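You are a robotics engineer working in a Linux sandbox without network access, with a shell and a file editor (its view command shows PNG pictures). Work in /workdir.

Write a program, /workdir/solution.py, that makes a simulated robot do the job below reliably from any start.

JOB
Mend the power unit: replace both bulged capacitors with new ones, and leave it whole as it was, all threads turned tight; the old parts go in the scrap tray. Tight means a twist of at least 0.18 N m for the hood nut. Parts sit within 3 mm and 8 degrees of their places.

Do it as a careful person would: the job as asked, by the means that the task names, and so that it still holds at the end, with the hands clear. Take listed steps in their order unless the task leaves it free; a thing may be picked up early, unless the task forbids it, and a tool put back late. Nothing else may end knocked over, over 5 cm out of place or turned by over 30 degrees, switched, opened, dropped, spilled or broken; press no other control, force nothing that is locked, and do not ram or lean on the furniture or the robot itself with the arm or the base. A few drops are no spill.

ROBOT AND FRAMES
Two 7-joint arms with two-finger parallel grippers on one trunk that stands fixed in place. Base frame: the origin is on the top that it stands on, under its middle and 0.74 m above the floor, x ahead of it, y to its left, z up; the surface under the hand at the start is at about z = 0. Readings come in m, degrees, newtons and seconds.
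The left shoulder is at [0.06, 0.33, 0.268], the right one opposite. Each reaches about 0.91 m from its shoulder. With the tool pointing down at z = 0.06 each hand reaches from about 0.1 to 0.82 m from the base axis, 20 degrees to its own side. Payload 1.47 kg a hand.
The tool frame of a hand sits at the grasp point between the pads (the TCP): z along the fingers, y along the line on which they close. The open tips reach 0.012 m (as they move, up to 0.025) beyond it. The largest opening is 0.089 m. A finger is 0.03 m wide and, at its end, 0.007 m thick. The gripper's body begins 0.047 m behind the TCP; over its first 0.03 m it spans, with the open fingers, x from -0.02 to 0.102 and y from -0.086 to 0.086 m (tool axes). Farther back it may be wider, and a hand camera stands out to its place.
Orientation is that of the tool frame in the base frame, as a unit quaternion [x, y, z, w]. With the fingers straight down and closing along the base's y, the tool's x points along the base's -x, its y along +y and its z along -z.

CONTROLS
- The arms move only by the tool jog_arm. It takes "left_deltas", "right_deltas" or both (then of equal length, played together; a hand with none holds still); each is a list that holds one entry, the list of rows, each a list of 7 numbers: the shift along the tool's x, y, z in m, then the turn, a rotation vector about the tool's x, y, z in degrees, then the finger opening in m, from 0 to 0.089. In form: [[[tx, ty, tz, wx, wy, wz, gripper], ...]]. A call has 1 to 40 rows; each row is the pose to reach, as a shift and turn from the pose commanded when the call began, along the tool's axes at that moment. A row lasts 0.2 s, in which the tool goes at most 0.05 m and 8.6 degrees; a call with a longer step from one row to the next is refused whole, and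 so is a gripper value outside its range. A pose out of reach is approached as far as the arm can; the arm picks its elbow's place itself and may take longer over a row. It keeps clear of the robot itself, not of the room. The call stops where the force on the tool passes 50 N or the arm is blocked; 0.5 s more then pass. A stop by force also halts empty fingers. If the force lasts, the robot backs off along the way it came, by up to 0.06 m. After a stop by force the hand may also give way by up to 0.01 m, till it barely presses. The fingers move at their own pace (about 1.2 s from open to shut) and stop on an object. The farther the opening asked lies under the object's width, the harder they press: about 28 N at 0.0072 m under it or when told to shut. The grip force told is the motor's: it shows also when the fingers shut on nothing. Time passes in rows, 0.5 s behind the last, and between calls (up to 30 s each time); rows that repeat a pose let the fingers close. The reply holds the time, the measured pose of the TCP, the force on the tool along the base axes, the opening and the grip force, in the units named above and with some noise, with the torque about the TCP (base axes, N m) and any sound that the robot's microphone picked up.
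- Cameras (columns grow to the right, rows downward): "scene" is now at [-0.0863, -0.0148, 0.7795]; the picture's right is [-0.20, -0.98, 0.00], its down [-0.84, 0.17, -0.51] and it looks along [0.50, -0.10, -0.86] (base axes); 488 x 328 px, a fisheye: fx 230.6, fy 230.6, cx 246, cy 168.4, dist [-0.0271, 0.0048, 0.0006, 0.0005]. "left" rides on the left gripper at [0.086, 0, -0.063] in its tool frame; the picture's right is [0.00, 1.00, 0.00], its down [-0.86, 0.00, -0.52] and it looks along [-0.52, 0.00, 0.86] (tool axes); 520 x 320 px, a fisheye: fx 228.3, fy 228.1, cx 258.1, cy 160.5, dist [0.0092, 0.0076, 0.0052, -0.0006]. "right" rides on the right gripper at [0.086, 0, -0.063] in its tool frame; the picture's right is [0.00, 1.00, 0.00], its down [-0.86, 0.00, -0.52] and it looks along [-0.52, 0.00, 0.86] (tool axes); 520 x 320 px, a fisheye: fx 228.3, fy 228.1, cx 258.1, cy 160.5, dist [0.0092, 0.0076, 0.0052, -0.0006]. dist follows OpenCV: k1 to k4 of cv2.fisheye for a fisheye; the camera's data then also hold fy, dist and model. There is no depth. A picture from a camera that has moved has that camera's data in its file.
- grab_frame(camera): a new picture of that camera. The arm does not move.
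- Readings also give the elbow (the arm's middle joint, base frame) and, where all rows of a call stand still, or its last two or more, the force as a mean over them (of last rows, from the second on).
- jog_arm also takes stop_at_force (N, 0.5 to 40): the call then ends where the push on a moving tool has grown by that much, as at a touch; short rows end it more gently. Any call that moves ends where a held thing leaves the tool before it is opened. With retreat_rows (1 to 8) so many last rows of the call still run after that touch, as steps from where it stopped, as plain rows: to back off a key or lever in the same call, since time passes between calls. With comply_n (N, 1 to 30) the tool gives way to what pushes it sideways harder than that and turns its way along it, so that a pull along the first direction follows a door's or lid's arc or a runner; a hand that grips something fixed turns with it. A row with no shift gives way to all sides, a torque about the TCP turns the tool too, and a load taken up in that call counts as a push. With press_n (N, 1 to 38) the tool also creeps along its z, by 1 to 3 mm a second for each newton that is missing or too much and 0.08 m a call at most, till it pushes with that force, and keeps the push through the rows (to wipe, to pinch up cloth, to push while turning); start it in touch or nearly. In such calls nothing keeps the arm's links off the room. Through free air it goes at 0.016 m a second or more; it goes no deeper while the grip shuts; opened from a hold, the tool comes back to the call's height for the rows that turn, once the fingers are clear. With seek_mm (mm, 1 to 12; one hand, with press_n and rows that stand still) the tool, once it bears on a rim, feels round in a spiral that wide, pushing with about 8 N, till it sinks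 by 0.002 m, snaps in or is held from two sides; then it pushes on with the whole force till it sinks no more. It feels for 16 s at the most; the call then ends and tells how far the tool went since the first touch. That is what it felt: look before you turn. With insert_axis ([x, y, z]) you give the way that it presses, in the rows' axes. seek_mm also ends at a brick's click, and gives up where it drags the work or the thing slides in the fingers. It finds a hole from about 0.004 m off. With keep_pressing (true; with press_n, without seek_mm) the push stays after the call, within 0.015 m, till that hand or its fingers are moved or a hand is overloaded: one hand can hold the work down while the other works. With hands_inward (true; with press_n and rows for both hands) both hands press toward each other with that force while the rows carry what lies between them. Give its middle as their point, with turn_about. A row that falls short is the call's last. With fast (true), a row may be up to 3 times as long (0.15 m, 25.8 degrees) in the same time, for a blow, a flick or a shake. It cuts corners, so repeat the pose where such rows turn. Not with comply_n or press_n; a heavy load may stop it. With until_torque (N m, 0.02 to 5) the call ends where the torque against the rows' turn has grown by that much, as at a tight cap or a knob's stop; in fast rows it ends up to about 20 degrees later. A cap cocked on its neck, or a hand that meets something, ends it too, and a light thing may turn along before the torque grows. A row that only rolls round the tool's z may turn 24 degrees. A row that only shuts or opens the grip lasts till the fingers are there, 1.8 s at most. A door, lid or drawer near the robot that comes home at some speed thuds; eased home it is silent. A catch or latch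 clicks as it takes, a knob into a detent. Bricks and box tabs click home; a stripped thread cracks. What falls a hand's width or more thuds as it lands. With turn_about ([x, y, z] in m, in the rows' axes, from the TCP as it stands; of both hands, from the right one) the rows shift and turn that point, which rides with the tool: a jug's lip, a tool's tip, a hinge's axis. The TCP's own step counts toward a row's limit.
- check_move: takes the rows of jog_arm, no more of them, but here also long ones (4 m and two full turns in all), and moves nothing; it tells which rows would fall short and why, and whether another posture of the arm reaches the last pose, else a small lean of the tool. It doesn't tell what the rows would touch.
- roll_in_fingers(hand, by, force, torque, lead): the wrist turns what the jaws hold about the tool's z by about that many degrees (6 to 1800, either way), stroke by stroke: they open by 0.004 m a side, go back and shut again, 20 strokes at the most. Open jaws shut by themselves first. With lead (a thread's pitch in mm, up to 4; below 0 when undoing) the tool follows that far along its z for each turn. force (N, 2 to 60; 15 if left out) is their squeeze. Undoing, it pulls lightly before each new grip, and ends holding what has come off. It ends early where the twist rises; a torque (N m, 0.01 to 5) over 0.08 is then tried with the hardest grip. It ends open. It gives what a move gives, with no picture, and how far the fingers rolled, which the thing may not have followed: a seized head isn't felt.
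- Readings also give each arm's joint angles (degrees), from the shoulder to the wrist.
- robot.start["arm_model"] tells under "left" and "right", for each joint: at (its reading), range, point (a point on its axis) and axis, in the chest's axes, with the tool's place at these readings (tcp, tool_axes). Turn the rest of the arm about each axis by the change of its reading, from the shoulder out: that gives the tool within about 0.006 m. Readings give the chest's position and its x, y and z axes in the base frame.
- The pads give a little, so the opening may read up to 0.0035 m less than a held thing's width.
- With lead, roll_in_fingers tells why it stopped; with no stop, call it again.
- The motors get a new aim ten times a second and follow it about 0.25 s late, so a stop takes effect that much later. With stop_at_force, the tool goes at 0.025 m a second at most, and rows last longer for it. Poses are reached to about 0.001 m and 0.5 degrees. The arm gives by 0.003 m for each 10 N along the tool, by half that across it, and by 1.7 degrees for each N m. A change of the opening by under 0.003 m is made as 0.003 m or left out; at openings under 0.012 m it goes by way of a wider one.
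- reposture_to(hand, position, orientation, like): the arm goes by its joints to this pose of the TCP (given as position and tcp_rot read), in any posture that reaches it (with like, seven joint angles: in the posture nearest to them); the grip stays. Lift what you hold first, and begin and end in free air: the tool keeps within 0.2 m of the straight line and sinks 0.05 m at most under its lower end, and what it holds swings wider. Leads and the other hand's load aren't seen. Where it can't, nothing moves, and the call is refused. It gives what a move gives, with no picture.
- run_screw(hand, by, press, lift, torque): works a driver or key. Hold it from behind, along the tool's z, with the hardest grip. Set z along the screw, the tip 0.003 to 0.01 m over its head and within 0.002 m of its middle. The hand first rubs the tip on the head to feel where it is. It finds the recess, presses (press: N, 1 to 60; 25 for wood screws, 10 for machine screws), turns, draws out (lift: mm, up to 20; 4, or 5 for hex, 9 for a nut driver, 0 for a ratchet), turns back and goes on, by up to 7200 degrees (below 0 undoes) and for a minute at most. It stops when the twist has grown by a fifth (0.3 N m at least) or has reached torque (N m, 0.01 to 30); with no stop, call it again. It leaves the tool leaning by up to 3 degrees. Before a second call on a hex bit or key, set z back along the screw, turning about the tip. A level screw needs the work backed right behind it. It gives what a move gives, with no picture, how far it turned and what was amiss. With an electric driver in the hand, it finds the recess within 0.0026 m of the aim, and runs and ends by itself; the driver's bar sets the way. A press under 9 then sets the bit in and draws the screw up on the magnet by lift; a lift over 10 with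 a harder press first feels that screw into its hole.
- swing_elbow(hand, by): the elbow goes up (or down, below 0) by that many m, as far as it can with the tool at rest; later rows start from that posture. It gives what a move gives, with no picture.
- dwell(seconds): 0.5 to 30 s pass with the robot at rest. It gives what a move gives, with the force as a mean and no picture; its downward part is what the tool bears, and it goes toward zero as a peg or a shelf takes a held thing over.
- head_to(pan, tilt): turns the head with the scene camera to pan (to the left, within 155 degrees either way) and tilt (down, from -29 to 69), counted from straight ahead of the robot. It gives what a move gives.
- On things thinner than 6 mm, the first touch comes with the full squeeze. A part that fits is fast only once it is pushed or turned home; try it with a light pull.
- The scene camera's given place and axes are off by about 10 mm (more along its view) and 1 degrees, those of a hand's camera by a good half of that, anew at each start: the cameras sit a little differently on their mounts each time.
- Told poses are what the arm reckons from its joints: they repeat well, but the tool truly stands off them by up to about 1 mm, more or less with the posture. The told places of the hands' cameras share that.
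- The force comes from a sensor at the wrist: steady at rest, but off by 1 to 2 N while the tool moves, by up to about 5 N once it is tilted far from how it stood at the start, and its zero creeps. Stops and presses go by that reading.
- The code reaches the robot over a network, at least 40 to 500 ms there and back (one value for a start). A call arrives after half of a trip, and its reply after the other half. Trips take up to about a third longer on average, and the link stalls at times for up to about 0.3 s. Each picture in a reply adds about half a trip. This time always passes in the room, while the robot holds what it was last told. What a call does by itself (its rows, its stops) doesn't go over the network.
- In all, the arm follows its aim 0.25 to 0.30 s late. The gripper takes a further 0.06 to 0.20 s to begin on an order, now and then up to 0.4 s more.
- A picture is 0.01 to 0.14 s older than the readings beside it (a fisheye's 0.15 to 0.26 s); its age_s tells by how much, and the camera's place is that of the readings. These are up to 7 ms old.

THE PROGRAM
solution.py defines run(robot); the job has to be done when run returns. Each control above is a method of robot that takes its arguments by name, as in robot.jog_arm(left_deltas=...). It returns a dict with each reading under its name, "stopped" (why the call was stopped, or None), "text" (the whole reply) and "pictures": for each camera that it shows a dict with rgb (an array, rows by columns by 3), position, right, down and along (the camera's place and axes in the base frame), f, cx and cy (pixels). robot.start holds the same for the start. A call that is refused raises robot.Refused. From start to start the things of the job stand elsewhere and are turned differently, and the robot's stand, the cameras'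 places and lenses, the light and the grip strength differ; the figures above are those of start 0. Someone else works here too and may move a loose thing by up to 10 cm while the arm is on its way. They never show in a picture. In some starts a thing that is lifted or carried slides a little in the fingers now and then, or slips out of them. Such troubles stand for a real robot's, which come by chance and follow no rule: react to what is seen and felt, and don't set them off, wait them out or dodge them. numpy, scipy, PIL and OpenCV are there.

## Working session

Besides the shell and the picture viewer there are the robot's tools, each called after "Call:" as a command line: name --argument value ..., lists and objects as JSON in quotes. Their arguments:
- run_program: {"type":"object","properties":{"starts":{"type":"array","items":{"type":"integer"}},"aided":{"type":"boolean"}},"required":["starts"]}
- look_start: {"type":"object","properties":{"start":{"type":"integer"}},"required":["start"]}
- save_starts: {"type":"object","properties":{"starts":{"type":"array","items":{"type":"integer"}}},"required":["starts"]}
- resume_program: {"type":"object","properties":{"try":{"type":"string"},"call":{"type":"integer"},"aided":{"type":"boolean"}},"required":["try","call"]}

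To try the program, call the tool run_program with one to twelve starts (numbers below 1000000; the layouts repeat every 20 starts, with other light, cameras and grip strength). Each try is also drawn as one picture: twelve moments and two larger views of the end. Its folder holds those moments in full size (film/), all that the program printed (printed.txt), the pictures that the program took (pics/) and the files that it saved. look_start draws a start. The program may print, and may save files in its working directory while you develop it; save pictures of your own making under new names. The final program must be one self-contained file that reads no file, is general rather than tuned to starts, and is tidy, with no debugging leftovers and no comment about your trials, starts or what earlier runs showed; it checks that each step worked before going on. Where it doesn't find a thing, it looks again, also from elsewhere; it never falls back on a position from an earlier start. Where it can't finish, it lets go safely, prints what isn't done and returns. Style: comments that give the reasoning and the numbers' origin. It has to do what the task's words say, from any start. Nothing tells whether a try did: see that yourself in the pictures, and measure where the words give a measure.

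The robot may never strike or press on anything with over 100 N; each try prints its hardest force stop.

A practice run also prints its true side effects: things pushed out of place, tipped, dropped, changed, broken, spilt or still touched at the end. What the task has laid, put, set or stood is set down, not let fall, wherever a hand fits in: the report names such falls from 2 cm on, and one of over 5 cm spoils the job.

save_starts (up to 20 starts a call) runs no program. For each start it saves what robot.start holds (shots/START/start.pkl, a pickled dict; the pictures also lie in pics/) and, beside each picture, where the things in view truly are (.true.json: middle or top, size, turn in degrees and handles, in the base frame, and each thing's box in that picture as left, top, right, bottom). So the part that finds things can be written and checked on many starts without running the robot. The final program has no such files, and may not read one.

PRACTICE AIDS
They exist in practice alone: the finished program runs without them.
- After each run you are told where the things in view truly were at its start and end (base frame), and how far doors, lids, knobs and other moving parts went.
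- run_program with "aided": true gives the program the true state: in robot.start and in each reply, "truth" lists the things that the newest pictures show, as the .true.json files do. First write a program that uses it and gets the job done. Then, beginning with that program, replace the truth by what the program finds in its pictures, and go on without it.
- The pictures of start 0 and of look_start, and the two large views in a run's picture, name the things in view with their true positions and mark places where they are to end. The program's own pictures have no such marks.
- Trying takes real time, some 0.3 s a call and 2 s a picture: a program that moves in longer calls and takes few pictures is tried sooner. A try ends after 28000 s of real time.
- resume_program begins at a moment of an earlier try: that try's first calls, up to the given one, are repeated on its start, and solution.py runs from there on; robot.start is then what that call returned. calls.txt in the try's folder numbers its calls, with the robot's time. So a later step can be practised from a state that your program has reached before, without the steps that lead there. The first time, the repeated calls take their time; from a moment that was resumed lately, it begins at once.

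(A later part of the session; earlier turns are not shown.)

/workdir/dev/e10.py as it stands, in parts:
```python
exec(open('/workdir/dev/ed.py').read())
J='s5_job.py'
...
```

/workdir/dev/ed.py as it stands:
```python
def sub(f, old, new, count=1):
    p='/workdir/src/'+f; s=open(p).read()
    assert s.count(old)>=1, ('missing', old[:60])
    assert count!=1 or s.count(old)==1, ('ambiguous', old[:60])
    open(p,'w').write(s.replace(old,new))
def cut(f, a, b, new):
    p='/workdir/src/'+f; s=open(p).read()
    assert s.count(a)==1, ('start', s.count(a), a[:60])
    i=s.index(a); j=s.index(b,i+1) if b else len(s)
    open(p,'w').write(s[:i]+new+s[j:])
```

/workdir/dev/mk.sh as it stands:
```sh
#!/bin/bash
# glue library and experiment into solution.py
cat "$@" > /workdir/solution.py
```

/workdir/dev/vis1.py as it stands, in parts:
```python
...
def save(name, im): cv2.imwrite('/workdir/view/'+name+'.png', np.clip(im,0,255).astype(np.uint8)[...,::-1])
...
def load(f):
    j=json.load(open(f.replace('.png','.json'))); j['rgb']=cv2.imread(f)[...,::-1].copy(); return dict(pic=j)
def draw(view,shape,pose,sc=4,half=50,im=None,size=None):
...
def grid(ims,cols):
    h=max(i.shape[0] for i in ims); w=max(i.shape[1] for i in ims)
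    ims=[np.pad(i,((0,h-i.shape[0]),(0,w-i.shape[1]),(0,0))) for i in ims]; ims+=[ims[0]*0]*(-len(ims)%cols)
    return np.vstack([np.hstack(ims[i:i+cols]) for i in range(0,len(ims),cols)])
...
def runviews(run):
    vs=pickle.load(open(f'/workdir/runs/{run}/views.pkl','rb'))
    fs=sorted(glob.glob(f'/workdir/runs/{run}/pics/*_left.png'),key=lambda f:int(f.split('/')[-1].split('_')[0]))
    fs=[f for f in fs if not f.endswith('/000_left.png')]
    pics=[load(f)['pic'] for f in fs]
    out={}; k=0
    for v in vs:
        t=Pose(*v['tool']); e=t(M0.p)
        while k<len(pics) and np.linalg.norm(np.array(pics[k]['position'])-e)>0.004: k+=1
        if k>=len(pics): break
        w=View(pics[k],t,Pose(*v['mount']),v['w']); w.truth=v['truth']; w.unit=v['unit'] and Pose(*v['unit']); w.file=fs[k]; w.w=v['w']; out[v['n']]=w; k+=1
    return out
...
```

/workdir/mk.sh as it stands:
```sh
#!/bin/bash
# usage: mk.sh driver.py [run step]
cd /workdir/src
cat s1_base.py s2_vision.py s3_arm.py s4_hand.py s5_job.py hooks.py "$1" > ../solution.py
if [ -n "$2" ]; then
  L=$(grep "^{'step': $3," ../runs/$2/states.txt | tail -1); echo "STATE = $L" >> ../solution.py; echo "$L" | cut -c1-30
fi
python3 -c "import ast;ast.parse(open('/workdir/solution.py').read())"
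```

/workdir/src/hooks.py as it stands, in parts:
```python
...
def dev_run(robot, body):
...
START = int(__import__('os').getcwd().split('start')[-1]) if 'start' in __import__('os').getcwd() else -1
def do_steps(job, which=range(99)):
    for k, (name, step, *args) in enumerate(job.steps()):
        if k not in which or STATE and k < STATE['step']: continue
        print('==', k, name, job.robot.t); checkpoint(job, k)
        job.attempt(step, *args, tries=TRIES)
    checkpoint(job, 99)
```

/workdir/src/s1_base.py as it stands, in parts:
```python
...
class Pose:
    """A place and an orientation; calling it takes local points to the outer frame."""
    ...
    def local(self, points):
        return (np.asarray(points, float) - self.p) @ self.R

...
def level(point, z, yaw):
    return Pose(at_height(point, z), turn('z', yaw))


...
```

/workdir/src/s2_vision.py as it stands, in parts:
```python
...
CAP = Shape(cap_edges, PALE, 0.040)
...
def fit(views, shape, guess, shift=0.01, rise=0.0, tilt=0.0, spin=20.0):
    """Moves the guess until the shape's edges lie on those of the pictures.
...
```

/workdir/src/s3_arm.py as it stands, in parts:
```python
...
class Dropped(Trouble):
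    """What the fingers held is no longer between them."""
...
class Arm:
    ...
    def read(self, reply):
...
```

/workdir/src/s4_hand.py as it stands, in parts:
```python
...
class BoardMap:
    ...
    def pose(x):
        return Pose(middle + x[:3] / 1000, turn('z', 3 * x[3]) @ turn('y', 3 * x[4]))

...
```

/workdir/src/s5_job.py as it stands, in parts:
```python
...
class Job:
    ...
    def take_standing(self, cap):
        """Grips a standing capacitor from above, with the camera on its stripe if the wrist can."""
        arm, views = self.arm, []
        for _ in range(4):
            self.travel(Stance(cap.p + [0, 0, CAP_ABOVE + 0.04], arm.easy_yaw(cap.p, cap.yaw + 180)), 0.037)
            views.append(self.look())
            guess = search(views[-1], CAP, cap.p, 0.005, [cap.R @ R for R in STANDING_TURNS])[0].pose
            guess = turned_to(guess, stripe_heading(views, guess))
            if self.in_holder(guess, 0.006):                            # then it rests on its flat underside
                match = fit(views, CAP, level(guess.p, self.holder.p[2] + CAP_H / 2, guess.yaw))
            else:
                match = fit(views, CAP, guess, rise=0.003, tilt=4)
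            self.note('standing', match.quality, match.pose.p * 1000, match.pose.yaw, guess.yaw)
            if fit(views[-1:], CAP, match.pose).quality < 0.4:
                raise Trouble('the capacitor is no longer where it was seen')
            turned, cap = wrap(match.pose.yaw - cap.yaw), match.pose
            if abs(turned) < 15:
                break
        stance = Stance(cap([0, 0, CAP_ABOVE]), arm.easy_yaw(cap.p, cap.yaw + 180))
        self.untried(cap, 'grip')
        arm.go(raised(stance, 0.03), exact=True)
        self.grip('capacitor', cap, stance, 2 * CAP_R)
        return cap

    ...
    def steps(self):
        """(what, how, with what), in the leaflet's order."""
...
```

```bash
cd /workdir; cat src/s2_vision.py
```

```text
# ---------------------------------------------------------------------------- shapes
# A shape lists the edges that an eye at a given place sees of a part, as short pieces in the
# part's own frame.  Seen from the eye, each piece has the higher "tone" on its left; the tone
# is a mix of red, green and blue that sets the part off from what lies round it.

Shape = namedtuple('Shape', 'edges tone size')
PALE, WARM, RED = (0.3, 0.4, 0.3), (0.7, 0.6, -1.0), (1.2, -1.2, 0.0)


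def chop(corners, step, closed=True):
    """The line through the corners, cut into pieces no longer than step."""
    corners = np.asarray(corners, float)
    starts, ends = (corners, np.roll(corners, -1, 0)) if closed else (corners[:-1], corners[1:])
    counts = np.maximum(np.ceil(np.linalg.norm(ends - starts, axis=1) / step), 1).astype(int)
    side = np.repeat(np.arange(len(starts)), counts)
    index = np.arange(len(side)) - np.repeat(np.cumsum(counts) - counts, counts)
    shares = (index[:, None] + [0, 1]) / counts[side, None]
    return starts[side, None] + shares[..., None] * (ends - starts)[side, None]


def circle(radius, z, y=0.0, count=24):
    angles = np.arange(count) * 2 * np.pi / count
    return np.column_stack([radius * np.cos(angles), y + radius * np.sin(angles), np.full(count, z)])


def rectangle(half_x, half_y, z, x=0.0, y=0.0):
    return np.array([[x + half_x, y + half_y, z], [x - half_x, y + half_y, z],
                     [x - half_x, y - half_y, z], [x + half_x, y - half_y, z]])


def lattice(half_x, half_y):
    x, y = np.meshgrid(np.arange(-half_x, half_x, 0.002), np.arange(-half_y, half_y, 0.002))
    return np.dstack([x, y, 0 * x])


def silhouette(top, depth, eye, step):
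    """Outline, as the eye sees it, of the convex prism that reaches depth below the face top."""
    corners = np.vstack([top, top - [0, 0, depth]])
    ahead = corners.mean(0) - eye
    across = np.cross(ahead, np.eye(3)[np.argmin(np.abs(ahead))])
    seen = (corners - eye) @ np.column_stack([across, np.cross(across, ahead), ahead])
    flat = (seen[:, :2] / seen[:, 2:] * 1000).astype(np.float32)
    return chop(corners[cv2.convexHull(flat, returnPoints=False).ravel()], step)


def sunk(pieces):
    """The same edges with the lower tone inside: a hole, a slot or a dark body."""
    return pieces[:, ::-1]


# Four groups of eight vent slots; the origin is the middle of the hood's top.
VENT_GROUPS = [(x, y) for x in (-0.0288, 0.0288) for y in (-0.0617, 0.0617)]
VENTS = np.vstack([sunk(chop(rectangle(0.0212, 0.0012, 0, x, y + 0.00636 * (k - 3.5)), 0.011))
                   for x, y in VENT_GROUPS for k in range(8)])


def hood_edges(eye):
    return np.vstack([VENTS, chop(rectangle(0.063, 0.114, 0), 0.012)])


def patch_edges(eye):
    """The hood in a coarse picture, where each group of vents is one dark patch."""
    patches = [sunk(chop(rectangle(0.0212, 0.0245, 0, x, y), 0.008)) for x, y in VENT_GROUPS]
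    return np.vstack(patches + [silhouette(rectangle(0.063, 0.114, 0), HOOD_H, eye, 0.008)])


def base_edges(eye):
    """The open unit: the rim of its base, and the board but for the side of the heat sink."""
    return np.vstack([chop(rectangle(0.0688, 0.1217, 0), 0.005), chop(rectangle(0.058, 0.108, 0), 0.005, closed=False)])


def bar_edges(eye):
    outline = silhouette(rectangle(0.008, 0.107, 0), BAR_H, eye, 0.004)
    ends = outline[np.ptp(outline[:, :, 1], axis=1) < 0.001]
    parts = [outline, ends, ends]                                       # only they tell its place lengthwise
    for y in STUDS:
        # One sees through a hole between the near half of its top rim and the far half of
        # its lower rim, but only when looking down steeply.
        towards = eye - [0, y, 0]
        if np.hypot(*towards[:2]) < 0.6 * towards[2]:
            for z, side in ((0, 1), (-BAR_H, -1)):
                rim = chop(circle(0.004, z, y, 16), 0.004)
                parts.append(sunk(rim[side * (rim.mean(1) - [0, y, z]) @ towards > 0]))
    return np.vstack(parts)


def nut_edges(eye):
    """The origin is the middle of its top.  The collar shows only from the side."""
    disc = silhouette(circle(0.0136, 0), DISC_H, eye, 0.004)            # over the knurl
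    if eye[2] > 0.4 * np.linalg.norm(eye):
        return np.vstack([disc, sunk(chop(circle(0.003, 0, count=8), 0.004))])
    collar = silhouette(circle(0.007, -DISC_H), NUT_H - DISC_H, eye, 0.004)
    return np.vstack([disc, collar[collar[:, :, 2].mean(1) < -DISC_H - 0.001]])


def hole_edges(eye):
    return sunk(chop(circle(0.00825, 0, count=16), 0.004))


def holder_edges(eye):
    body = silhouette(rectangle(0.018, 0.053, 0), HOLDER_Z - MAT_Z, eye, 0.004)
    return np.vstack([body] + [hole_edges(eye) + [0, y, 0] for y in HOLES])


def tray_edges(eye):
    rim = np.vstack([circle(0.010, 0, count=12) + corner for corner in rectangle(0.038, 0.055, 0)])
    return silhouette(rim, TRAY_Z - MAT_Z, eye, 0.006)


def cap_marks(eye):
    """The pale stripe (towards x) and the bare top (towards z); the origin is the body's middle."""
    angles = np.radians(np.linspace(-STRIPE, STRIPE, 5))
    arc = np.column_stack([CAP_R * np.cos(angles), CAP_R * np.sin(angles), np.full(5, 0.0012 - CAP_H / 2)])
    stripe = chop(np.vstack([arc, arc[::-1] * [1, 1, -1]]), 0.004)
    middles = stripe.mean(1)
    sight = (eye - middles) / np.linalg.norm(eye - middles, axis=1, keepdims=True)
    parts = [stripe[(middles * sight)[:, :2].sum(1) > 0.2 * CAP_R]]
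    if eye[2] - CAP_H / 2 > 0.35 * np.linalg.norm(eye):
        parts.append(chop(circle(0.01065, CAP_H / 2), 0.004))
    return np.vstack(parts)


def cap_edges(eye):
    body = sunk(silhouette(circle(0.0123, CAP_H / 2), CAP_H, eye, 0.004))
    middles = body.mean(1)
    on_stripe = np.abs(heading(middles.T)) < STRIPE + 10
    return np.vstack([body[~on_stripe], cap_marks(eye)])


HOOD = Shape(hood_edges, PALE, 0.135)
PATCHES = Shape(patch_edges, PALE, 0.170)
BASE = Shape(base_edges, WARM, 0.145)
BAR = Shape(bar_edges, RED, 0.128)
NUT = Shape(nut_edges, WARM, 0.028)
HOLDER = Shape(holder_edges, WARM, 0.088)       # with what may stand in it
HOLE = Shape(hole_edges, WARM, 0.012)
TRAY = Shape(tray_edges, WARM, 0.100)
CAP = Shape(cap_edges, PALE, 0.040)
HELD_CAP = Shape(cap_marks, PALE, 0.040)       # the dark fingers hide the body's outline


def lying(towards, roll=0):
    """A capacitor on its side, its top pointing to the given heading; stripe up at roll 0."""
    return turn('z', towards + 180) @ turn('y', -90) @ turn('z', roll)


# ---------------------------------------------------------------------------- seeing

Match = namedtuple('Match', 'pose quality evidence')
FAINT = 0.04                     # tone step per pixel, over brightness, that is half an edge


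def best_of(matches):
    return max(matches, key=lambda match: match.evidence)


def preferring(likely, other):
    """The match that is likely beforehand, unless the other fits clearly better."""
    return other if other.quality > likely.quality + 0.1 else likely


def sample(image, pixels):
    """Values of the image between its pixels; it is drawn out past its border, which so is no edge."""
    flat = np.asarray(pixels, np.float32).reshape(-1, pixels.shape[-2], 2)
    values = cv2.remap(image, flat, None, cv2.INTER_CUBIC, borderMode=cv2.BORDER_REPLICATE)
    return values.reshape(pixels.shape[:-1] + image.shape[2:])


def slopes(rgb, tone):
    """Gradient of a tone, relative to the brightness there so that shade does not matter."""
    smooth = cv2.GaussianBlur(rgb, (0, 0), 0.7)
    plane = smooth @ np.float32(tone)
    light = cv2.GaussianBlur(rgb.max(2), (0, 0), 3) + 12
    return np.dstack([cv2.Sobel(plane, cv2.CV_32F, 1, 0), cv2.Sobel(plane, cv2.CV_32F, 0, 1)]) / (8 * light[..., None])


def saturate(gradient):
    """Keeps an edge's direction and caps its strength, so that no one edge outvotes the rest."""
    return gradient / np.sqrt((gradient ** 2).sum(-1, keepdims=True) + FAINT ** 2)


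class View:
    """One picture of the hand's fisheye camera, with the tool's pose when it was taken."""

    def __init__(self, picture, tool, mount, opening):
        self.lens, self.rgb = picture, picture['rgb'].astype(np.float32)
        self.tool, self.eye, self.opening = tool, tool @ mount, opening
        self.gradients = {}

    def pixels(self, points):
        ray = self.eye.local(points)
        radius = np.hypot(ray[..., 0], ray[..., 1]) + 1e-12
        angle = np.arctan2(radius, ray[..., 2])
        scale = angle * np.polyval([*self.lens['dist'][::-1], 1], angle ** 2) / radius
        return ray[..., :2] * scale[..., None] * [self.lens['f'], self.lens['fy']] + [self.lens['cx'], self.lens['cy']]

    def shows(self, points):
        """Which points are in the picture and not behind a finger."""
        pixels = self.pixels(points)
        seen = np.all((pixels > 4) & (pixels < np.subtract(self.rgb.shape[1::-1], 5)), -1)
        eye = self.tool.local(self.eye.p)
        sight = self.tool.local(points) - eye
        for x in (0.015, 0.005, -0.005, -0.015):                        # slices through the fingers
            share = (x - eye[0]) / np.minimum(sight[..., 0], -1e-9)
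            beside = np.abs(eye[1] + share * sight[..., 1]) - self.opening / 2
            up = REACH_OF_TIPS - eye[2] - share * sight[..., 2]
            seen &= (share > 1) | (up < -0.002) | (beside < -0.001) | (beside > finger_thickness(up, x) + 0.002)
        return seen

    def colours(self, points):
        return sample(self.rgb, self.pixels(points))

    def gradient(self, tone):
        if tone not in self.gradients:
            self.gradients[tone] = slopes(self.rgb, tone)
        return self.gradients[tone]

    def coarse(self):
        """At a quarter of the size, so that a search is quicker and a fit reaches further."""
        lens = {**self.lens, **{key: self.lens[key] / 4 for key in ('f', 'fy')},
                **{key: (self.lens[key] - 1.5) / 4 for key in ('cx', 'cy')},
                'rgb': cv2.resize(self.rgb, None, fx=0.25, fy=0.25, interpolation=cv2.INTER_AREA)}
        return View(lens, self.tool, self.tool.inverse() @ self.eye, self.opening)

    def plan(self, centre, half, step):
        """The level plane through centre as seen from above: x to the right, y upward."""
        offsets = np.arange(-half, half + 1) * step
        x, y = np.meshgrid(offsets, -offsets)
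        return self.colours(centre + np.dstack([x, y, 0 * x]))


def left_normals(ends):
    """Normals, as long as the pieces, of pieces given in picture coordinates (rows downward)."""
    run = ends[:, 1] - ends[:, 0]
    return np.column_stack([run[:, 1], -run[:, 0]])


def search(view, shape, centre, reach, turns):
    """Slides the shape's edges over the level plane through centre, in each of the turns.

    Returns the placements within reach of centre that beat their neighbours, best first."""
    height = view.eye.p[2] - centre[2]
    step = np.linalg.norm(view.eye.p - centre) / view.lens['f']         # about one pixel
    half, slide = int(shape.size / step), int(reach / step) + 1
    field = saturate(slopes(view.plan(centre, half + slide, step), shape.tone))
    field = cv2.GaussianBlur(field, (0, 0), 0.8)
    scores, lengths = [], []
    for R in turns:
        pose = Pose(centre, R)
        rays = pose(shape.edges(pose.local(view.eye.p))) - view.eye.p
        ends = (view.eye.p + rays * height / -rays[..., 2:] - centre)[..., :2] * [1, -1] / step
        normals = left_normals(ends)
        cells = np.clip(np.rint(ends.mean(1)).astype(int) + half, 0, 2 * half)
        kernel = np.zeros((2 * half + 1, 2 * half + 1, 2), np.float32)
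        np.add.at(kernel, (cells[:, 1], cells[:, 0]), normals)
        lengths.append(np.linalg.norm(normals, axis=1).sum() + 1e-9)
        # Turns show different amounts of edge: prefer the one that explains the most of them.
        scores.append(cv2.matchTemplate(field, kernel, cv2.TM_CCORR) - np.float32(0.25 * lengths[-1]))
    best, which = np.max(scores, 0), np.argmax(scores, 0)
    rows, columns = np.nonzero(best == cv2.dilate(best, np.ones((int(0.02 / step) | 1,) * 2)))
    peaks = sorted(zip(best[rows, columns], rows, columns), reverse=True)[:4]
    return [Match(Pose(centre + np.array([column - slide, slide - row, 0]) * step, turns[which[row, column]]),
                  score / lengths[which[row, column]] + 0.25, score) for score, row, column in peaks]


def trace(view, shape, pose, reach):
    """For each piece of edge in view, finds the steepest step of tone within reach (pixels).

    Returns the pieces' middles (own frame), normals and lengths (pixels), where along the
    normal the step lies, and how well the picture agrees with the edge as it is placed now."""
    pieces = shape.edges(pose.local(view.eye.p))
    pieces = pieces[view.shows(pose(pieces.mean(1)))]
    if not len(pieces):
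        return None
    middles = pieces.mean(1)
    normals = left_normals(view.pixels(pose(pieces)))
    lengths = np.linalg.norm(normals, axis=1) + 1e-9
    normals /= lengths[:, None]
    offsets = np.arange(-reach, reach + 0.01, 0.125)
    spots = view.pixels(pose(middles))[:, None] + offsets[:, None] * normals[:, None]
    gradient = sample(view.gradient(shape.tone), spots)
    steepness = np.einsum('ijk,ik->ij', gradient, normals)
    peak = steepness.argmax(1)
    rows = np.arange(len(peak))
    agreement = np.einsum('ijk,ik->ij', saturate(gradient), normals)
    found = np.clip(agreement[rows, peak], 0, 1) * (peak > 0) * (peak < len(offsets) - 1)
    goals = (spots[rows, peak] * normals).sum(1)
    return middles, normals, lengths, goals, found, agreement[:, len(offsets) // 2]


def fit(views, shape, guess, shift=0.01, rise=0.0, tilt=0.0, spin=20.0):
    """Moves the guess until the shape's edges lie on those of the pictures.

    shift, rise, tilt and spin (about the part's own z) say how far the guess may be off."""
    slack = np.maximum([shift, shift, rise, tilt, tilt, spin], 1e-7)
    step = np.zeros(6)
    for reach in (3.0, 2.0, 1.5, 1.5):
        traces = [(view, trace(view, shape, guess.nudged(step * slack), reach)) for view in views]
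        traces = [(view, found) for view, found in traces if found]

        def misfit(step):
            pose = guess.nudged(step * slack)
            return np.concatenate([step] + [((view.pixels(pose(middles)) * normals).sum(1) - goals) * found
                                            * np.sqrt(np.minimum(lengths, 6) / 2)
                                            for view, (middles, normals, lengths, goals, found, _) in traces])

        step = least_squares(misfit, step, loss='soft_l1', f_scale=0.5, max_nfev=6).x
    pose = guess.nudged(step * slack)
    traces = [found for found in (trace(view, shape, pose, 0.125) for view in views) if found]
    lengths = np.concatenate([[0]] + [found[2] for found in traces])
    agreement = np.concatenate([[0]] + [found[5] for found in traces])
    whole = sum(np.linalg.norm(left_normals(view.pixels(pose(shape.edges(pose.local(view.eye.p))))), axis=1).sum()
                for view in views)
    # Edges outside the picture count half against the match, so that a sliver cannot pass.
    quality = lengths @ agreement / max((lengths.sum() + whole) / 2, 1)
    return Match(pose, quality, lengths @ (agreement - 0.4))


def refine(view, shape, guess):
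    """Fits a shape that is expected within 12 mm and 8 degrees of the guess, at its height."""
    turns = [guess.R @ turn('z', angle) for angle in range(-8, 9, 2)]
    return fit([view], shape, search(view, shape, guess.p, 0.012, turns)[0].pose)


def triangulate(views, shape, guess):
    """Fits a shape to several views, its height being unsure along the first one's line of sight."""
    sight = (guess.p - views[0].eye.p) / (guess.p[2] - views[0].eye.p[2])
    return best_of(fit(views, shape, Pose(guess.p + rise * sight, guess.R), rise=0.004) for rise in np.linspace(-0.008, 0.008, 5))


def aslant(views, shape, guess):
    """Fits a fallen nut or bar that may rest on other things, its height and slope being unknown."""
    if shape is NUT:
        groups = [[np.eye(3)]] + [[turn('z', yaw) @ turn('y', angle)] for angle in (25, 55, 90) for yaw in range(0, 360, 40)]
    else:
        groups = [[turn('z', guess.yaw + yaw) @ turn('x', angle) for yaw in range(-12, 13, 3)] for angle in range(-24, 25, 6)]
    sight = (guess.p - views[0].eye.p) / (guess.p[2] - views[0].eye.p[2])
    return best_of(fit(views, shape, search(views[0], shape, guess.p + rise * sight, 0.02, turns)[0].pose, rise=0.01, tilt=8)
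                   for rise in np.arange(-0.048, 0.049, 0.008) if abs(rise) < shape.size for turns in groups)


def hood_aslant(view, guess):
    """The like for the hood, which is large enough to tell its height and slope in one view."""
    small, turns = view.coarse(), [turn('z', guess.yaw + yaw) for yaw in range(-42, 43, 6)]
    slopes = [turn('x', pitch) @ turn('y', roll) for pitch in range(-24, 25, 8) for roll in range(-36, 37, 12)]
    for reach in (0.08, 0.03):                                          # its look changes from place to place
        rough = [search(small, PATCHES, at_height(guess.p, z), reach, [R @ slope for R in turns])[0]
                 for z in np.arange(0.06, 0.15, 0.014) for slope in slopes]
        rough.sort(key=lambda match: -match.quality)
        guess = max((fit([small], PATCHES, match.pose, rise=0.02, tilt=10) for match in rough[:12]), key=lambda match: match.quality).pose
        turns = [turn('z', guess.yaw + yaw) for yaw in (-4, 0, 4)]
    return fit([view], HOOD, guess, rise=0.01, tilt=4)


def scan(view, shape, centre, span, turns):
    """Rough placements within span of centre, best first.

    A part with some height looks different from place to place, so the area goes by tiles."""
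    count = int(np.ceil(span / (1.2 * shape.size)))
    offsets = (np.arange(count) * 2 + 1 - count) * span / count
    tiles = [centre + [x, y, 0] for x in offsets for y in offsets]
    return sorted((match for tile in tiles if view.shows(tile + rectangle(*[span / count / 2] * 2, 0)).any()
                   for match in search(view, shape, tile, span / count, turns)), key=lambda match: -match.evidence)


def pins_show(views, cap, end):
    """How clearly thin bright lines stand out beyond one end (-1 or 1) of a lying capacitor.

    Blue is used because the pins are bright in it and the wood and the tray are not."""
    clearest = 0.0
    for view in views:
        if end * cap.local(view.eye.p)[2] < -0.045:                     # the body hides that end
            continue
        side = np.cross(cap.R[:, 2], view.eye.p - cap.p)
        side /= np.linalg.norm(side)
        beyond = end * (CAP_H / 2 + np.linspace(0.002, 0.006, 5))
        points = cap.p + beyond[:, None, None] * cap.R[:, 2] + np.linspace(-0.009, 0.009, 37)[:, None] * side
        profile = view.colours(points)[..., 2].mean(0, keepdims=True)
        lines = cv2.morphologyEx(profile, cv2.MORPH_TOPHAT, np.ones((1, 9)))
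        clearest = max(clearest, lines.max() / (profile.mean() + 12))
    return clearest


def collar_shows(view, nut):
    """How sharply, in a slanting view, a collar breaks the smooth face that a flat nut turns up."""
    face = nut(np.vstack([circle(radius, 0) for radius in (0.006, 0.007, 0.008, 0.009)]))
    steep = np.linalg.norm(sample(view.gradient(WARM), view.pixels(face)), axis=-1)
    return np.percentile(steep, 85) / FAINT


def warm_shares(views, points, normals):
    """Of a surface, where it faces an eye: the share that has a warm colour, and that is brown.

    Light from the wood or the tray warms pale things too, but leaves more green in them."""
    seen = []
    for view in views:
        sight = view.eye.p - points
        facing = (sight * normals).sum(1) > 0.4 * np.linalg.norm(sight, axis=1)
        seen.append(view.colours(points)[facing & view.shows(points)])
    red, green, blue = np.vstack(seen).T
    warm = red > 1.8 * blue + 8
    return np.array([warm.sum(), (warm & (green < 0.66 * red)).sum()]) / max(len(warm), 1)


def stained(views, cap):
    """Share of a capacitor's top that is stained from leaking: 0.6 if it is bulged, else none."""
    top = np.vstack([circle(radius, CAP_H / 2) for radius in (0.003, 0.005, 0.007, 0.0085)])
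    return warm_shares(views, cap(top), cap.R[:, 2])[0]


def looks_bulged(views, cap):
    """By all of it, whichever end is its top; None if it has too much of the wood's or tray's colour.

    A bulged one is brown by 0.09 to 0.35, a new one by 0.02 at most."""
    side = np.vstack([circle(CAP_R, z) for z in np.linspace(-0.018, 0.018, 13)])
    ends = np.vstack([circle(radius, end * CAP_H / 2) for radius in (0.004, 0.008) for end in (-1, 1)])
    normals = np.vstack([side * [1, 1, 0] / CAP_R, np.sign(ends * [0, 0, 1])])
    warm, brown = warm_shares(views, cap(np.vstack([side, ends])), normals @ cap.R.T)
    bulged = bool(brown > 0.05)
    return bulged if warm < (0.5 if bulged else 0.25) else None


def stripe_heading(views, cap):
    """Which way a standing capacitor's stripe faces; if no view shows it, away from them all."""
    ring = circle(CAP_R, 0, count=120)
    skin = cap.p + ring + np.linspace(-0.012, 0.012, 5)[:, None, None] * cap.R[:, 2]
    votes = np.zeros(len(ring))
    for view in views:
        sight = view.eye.p - skin
        facing = view.shows(skin) & ((sight * ring).sum(-1) > 0.15 * CAP_R * np.linalg.norm(sight, axis=-1))
        if facing.any():
            # The stripe is over twice as bright as the body, which is most of what is seen.
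            bright = view.colours(skin).min(-1)
            votes += (facing * np.clip(bright / (np.percentile(bright[facing], 25) + 5) - 1.5, -0.5, 0.5)).sum(0)
    angles = heading(ring.T)
    gaps = np.abs(wrap(angles[:, None] - angles))
    return angles[np.argmax(((gaps < STRIPE) + 0.02 * (1 - gaps / 180)) @ votes)]


def covered(view, place, half_x, half_y):
    """Share of a rectangle on the tray's floor where something hides its yellow."""
    red, green, blue = view.colours(place(lattice(half_x, half_y))).T
    return np.mean(np.minimum(red, 1.25 * green) < 2 * blue + 8)


def plain(view, place, half_x, half_y):
    """Whether the picture shows a level rectangle whole and without a sharp edge in it."""
    points = place(lattice(half_x, half_y))
    if not view.shows(points).all():
        return False
    steep = [np.linalg.norm(sample(view.gradient(tone), view.pixels(points)), axis=-1) for tone in (PALE, WARM)]
    return np.count_nonzero(np.maximum(*steep) > 1.5 * FAINT) < 5


def camera_pose(picture):
    u, _, vt = np.linalg.svd(np.column_stack([picture['right'], picture['down'], picture['along']]))
    return Pose(picture['position'], u @ vt)


def told_seat(tools, cameras):
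    """Where the told camera sits on the told tool, and the offset between the two kinds of reading.

    The offset, about 1 mm, stays put in the base frame; so turning the hand tells the two apart."""
    terms = np.vstack([np.hstack([tool.R, np.eye(3, 2)]) for tool in tools])
    x = np.linalg.lstsq(terms, np.concatenate([camera.p - tool.p for tool, camera in zip(tools, cameras)]), rcond=None)[0]
    R = Rotation.from_matrix([tool.R.T @ camera.R for tool, camera in zip(tools, cameras)]).mean().as_matrix()
    return Pose(x[:3], R), Pose([*x[3:], 0])


def calibrate(views, mount, hood):
    """The camera's true seat on the hand and the hood's pose, from several views of the hood.

    The told seat is off by some millimetres, more than a pin's or a stud's play.  The hood's
    vents make a sharp pattern, and only the true seat lets all views agree on where it is."""
    marks = rectangle(0.05, 0.085, 0)
    for doubt in (0.02, 0.01, 0.0):                                     # of the camera's height
        views = [View(view.lens, view.tool, mount, view.opening) for view in views]
        seen = []
        for view in views:
            rough = [search(view, HOOD, hood.p + [0, 0, rise], 0.025, [hood.R @ turn('z', a) for a in (-2, 0, 2)])[0]
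                     for rise in np.arange(-doubt, doubt + 0.001, 0.01)]
            match = best_of(fit([view], HOOD, guess.pose, rise=0.02, tilt=3) for guess in rough)
            if match.quality > 0.4:
                seen.append((view, view.pixels(match.pose(marks))))
        if len(seen) < 4:
            return mount, hood, np.inf

        def solution(x):
            return mount.nudged(x[:6] * np.repeat([0.001, 1], 3)), hood.nudged([x[6] / 1000, x[7] / 1000, 0, 0, 0, x[8]])

        def misfit(x):
            seat, place = solution(x)
            for view, _ in seen:
                view.eye = view.tool @ seat
            return np.concatenate([(view.pixels(place(marks)) - pixels).ravel() for view, pixels in seen])

        result = least_squares(misfit, np.zeros(9), loss='soft_l1', f_scale=0.5)
        mount, hood = solution(result.x)
    return mount, hood, np.sqrt(np.mean(result.fun ** 2))
```

```bash
cd /workdir; cat > /tmp/a.py <<'P'
exec(open('/workdir/dev/vis1.py').read())
V=runviews('030_start190')
ims=[]
for n in (239,242,296):
    v=V[n]; cap=level([0.3183,-0.0905],0.044,141)
    m=fit([v],CAP,cap); print(n,m.quality,m.pose.yaw,m.pose.p*1000)
    ims.append(draw(v,CAP,cap,half=70,size=420))
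save('a',grid(ims,3))
P
python3 /tmp/a.py
```

```text
Traceback (most recent call last):
  File "/tmp/a.py", line 5, in <module>
    v=V[n]; cap=level([0.3183,-0.0905],0.044,141)
      ~^^^
KeyError: 239
```

View /workdir/view/a.png

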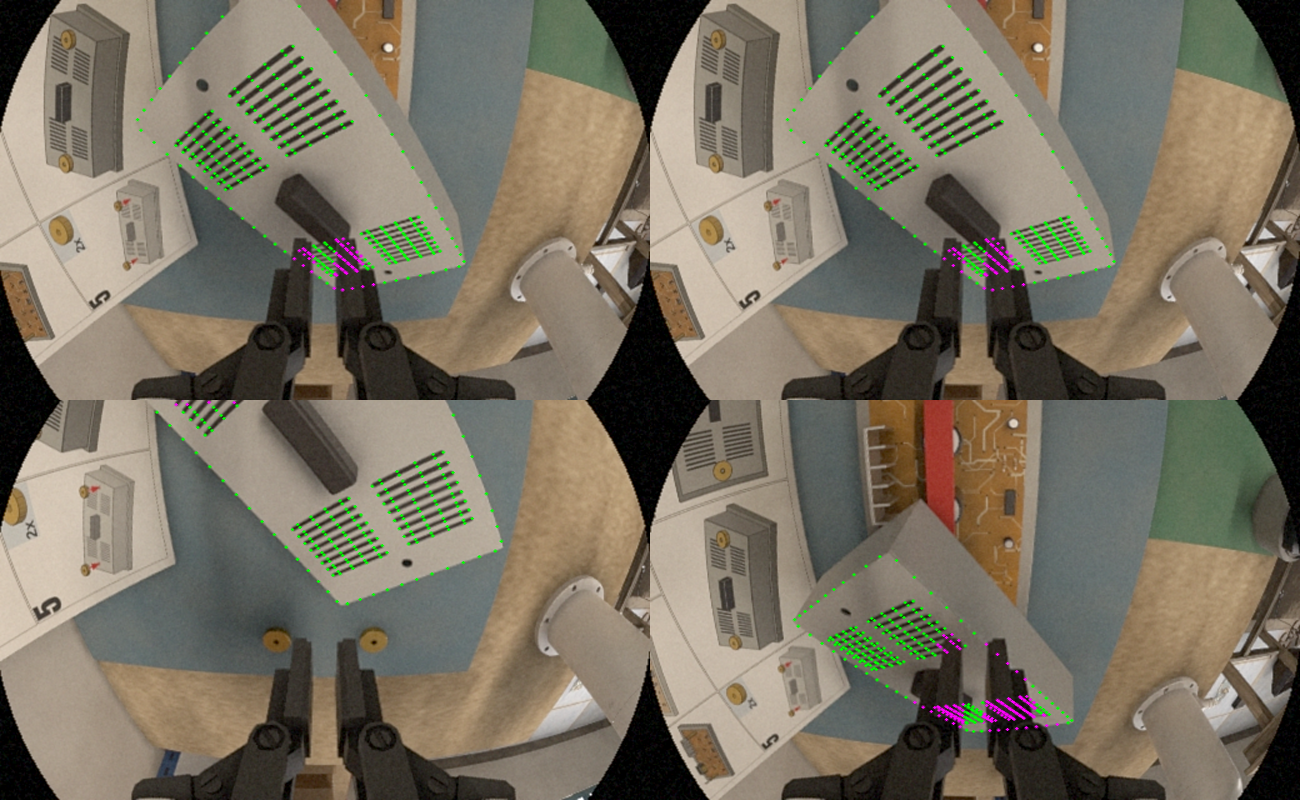

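```bash
cd /workdir; ls runs/030_start190/pics/*_left.png | wc -l; python3 - <<'P'
exec(open('/workdir/dev/vis1.py').read())
vs=pickle.load(open('/workdir/runs/030_start190/views.pkl','rb')); print(len(vs),[v['n'] for v in vs][-50:])
V=runviews('030_start190'); print(len(V),list(V)[-5:])
P
ls runs/030_start190/pics/ | tail -12
```

```text
79
78 [132, 134, 138, 144, 157, 162, 167, 175, 185, 193, 205, 214, 223, 225, 228, 230, 232, 234, 236, 239, 242, 245, 247, 249, 251, 253, 255, 257, 259, 261, 263, 265, 267, 269, 272, 275, 280, 282, 284, 286, 288, 290, 293, 296, 301, 306, 314, 323, 335, 344]
0 []
347_left.json
347_left.png
352_left.json
352_left.png
361_left.json
361_left.png
370_left.json
370_left.png
383_left.json
383_left.png
392_left.json
392_left.png
```

```bash
cd /workdir; sed -i 's/-e)>0.004: k+=1/-e)>0.009: k+=1/' dev/vis1.py; python3 /tmp/a.py
```

```text
239 0.8806692637253108 143.62338698056274 [318.34 -90.72  44.  ]
242 0.39353849526432744 142.30621293212798 [318.2  -90.44  44.  ]
296 0.6296416673678348 140.01560061107398 [318.19 -90.54  44.  ]
```

View /workdir/view/a.png

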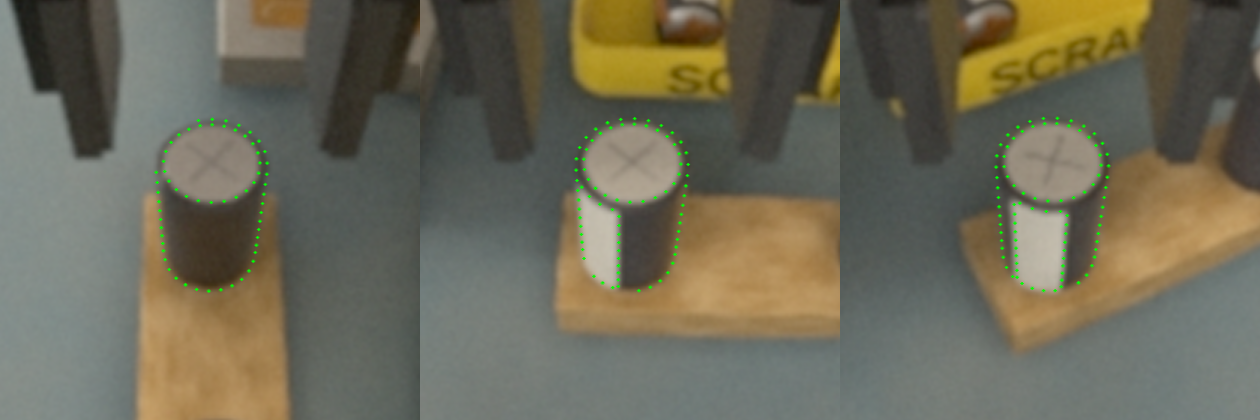

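```bash
cd /workdir; grep -h -B1 "no longer where" runs/0{2[0-9],30}_start*/log.txt | grep "^\* standing" | cut -c1-80; echo; grep -h "^\* standing" runs/0{2[0-9],30}_start*/log.txt | awk '{print $3}' | sort -g | head -20 | tr '\n' ' '
```

```text
* standing 0.21 [ 316.66 -162.08   44.  ] 132.60 135.00
* standing 0.13 [ 323.29 -161.7    44.  ] -140.39 -132.00
* standing 0.12 [ 320.23 -139.79   44.  ] 141.36 135.00
* standing 0.61 [318.29 -90.48  44.  ] 142.21 141.00
* standing 0.60 [318.39 -90.3   44.  ] 140.38 141.00

0.12 0.13 0.21 0.55 0.57 0.57 0.57 0.58 0.58 0.59 0.59 0.60 0.60 0.60 0.61 0.61 0.61 0.62 0.63 0.63 
```

```bash
cd /workdir; python3 - <<'P'
exec(open('/workdir/dev/ed.py').read())
sub('s5_job.py',"""            if fit(views[-1:], CAP, match.pose).quality < 0.4:
""","""            if fit(views[-1:], CAP, match.pose).quality < 0.3:         # 0.4 in shade, 0.2 at most if it is gone
""")
P
cat > src/d_mix.py <<'P'
CAP_T, TRIES = 2000, 6
def body(job):
    rng = np.random.default_rng(START + 11)
    targets = set() if START % 2 == 0 else {int(rng.choice([4, 12, 12]))}
    if START == 167: targets = {4, 12}
    print('* targets', targets)
    arm, play, now = job.arm, job.arm.play, [0]
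    def faulty(rows, **options):
        length = np.linalg.norm(rows[-1][0].p - arm.aim.p)
        if now[0] in targets and job.load and arm.holding and length > 0.03 and len(rows) < 33 and rng.random() < 0.7 and 'press_n' not in options:
            k = int(rng.integers(0, len(rows)))
            if rows[k][0].p[2] > 0.08:
                targets.discard(now[0])
                print('== DROP', job.load, np.round(job.unit.local(rows[k][0].p) * 1000))
                rows = rows[:k] + [(rows[k][0], arm.holding + 0.012), (rows[k][0], arm.holding + 0.012), (rows[k][0], 0)]
                play(rows, **options)
                arm.holding = None
                raise Dropped('the part slipped out of the fingers')
        return play(rows, **options)
    arm.play = faulty
    stand = job.stand_in_holder
    def slid(blocks):
        by = float(rng.choice([0.003, 0.0055]))
        print('* SLID', by); job.held = Pose(job.held.p - [0, 0, by], job.held.R)
        return stand(blocks)
    job.stand_in_holder = slid
    for k in range(len(job.steps())):
        now[0] = k; do_steps(job, [k])
def run(robot): dev_run(robot, body)
P
./mk.sh d_mix.py
```

```text
(no output)
```

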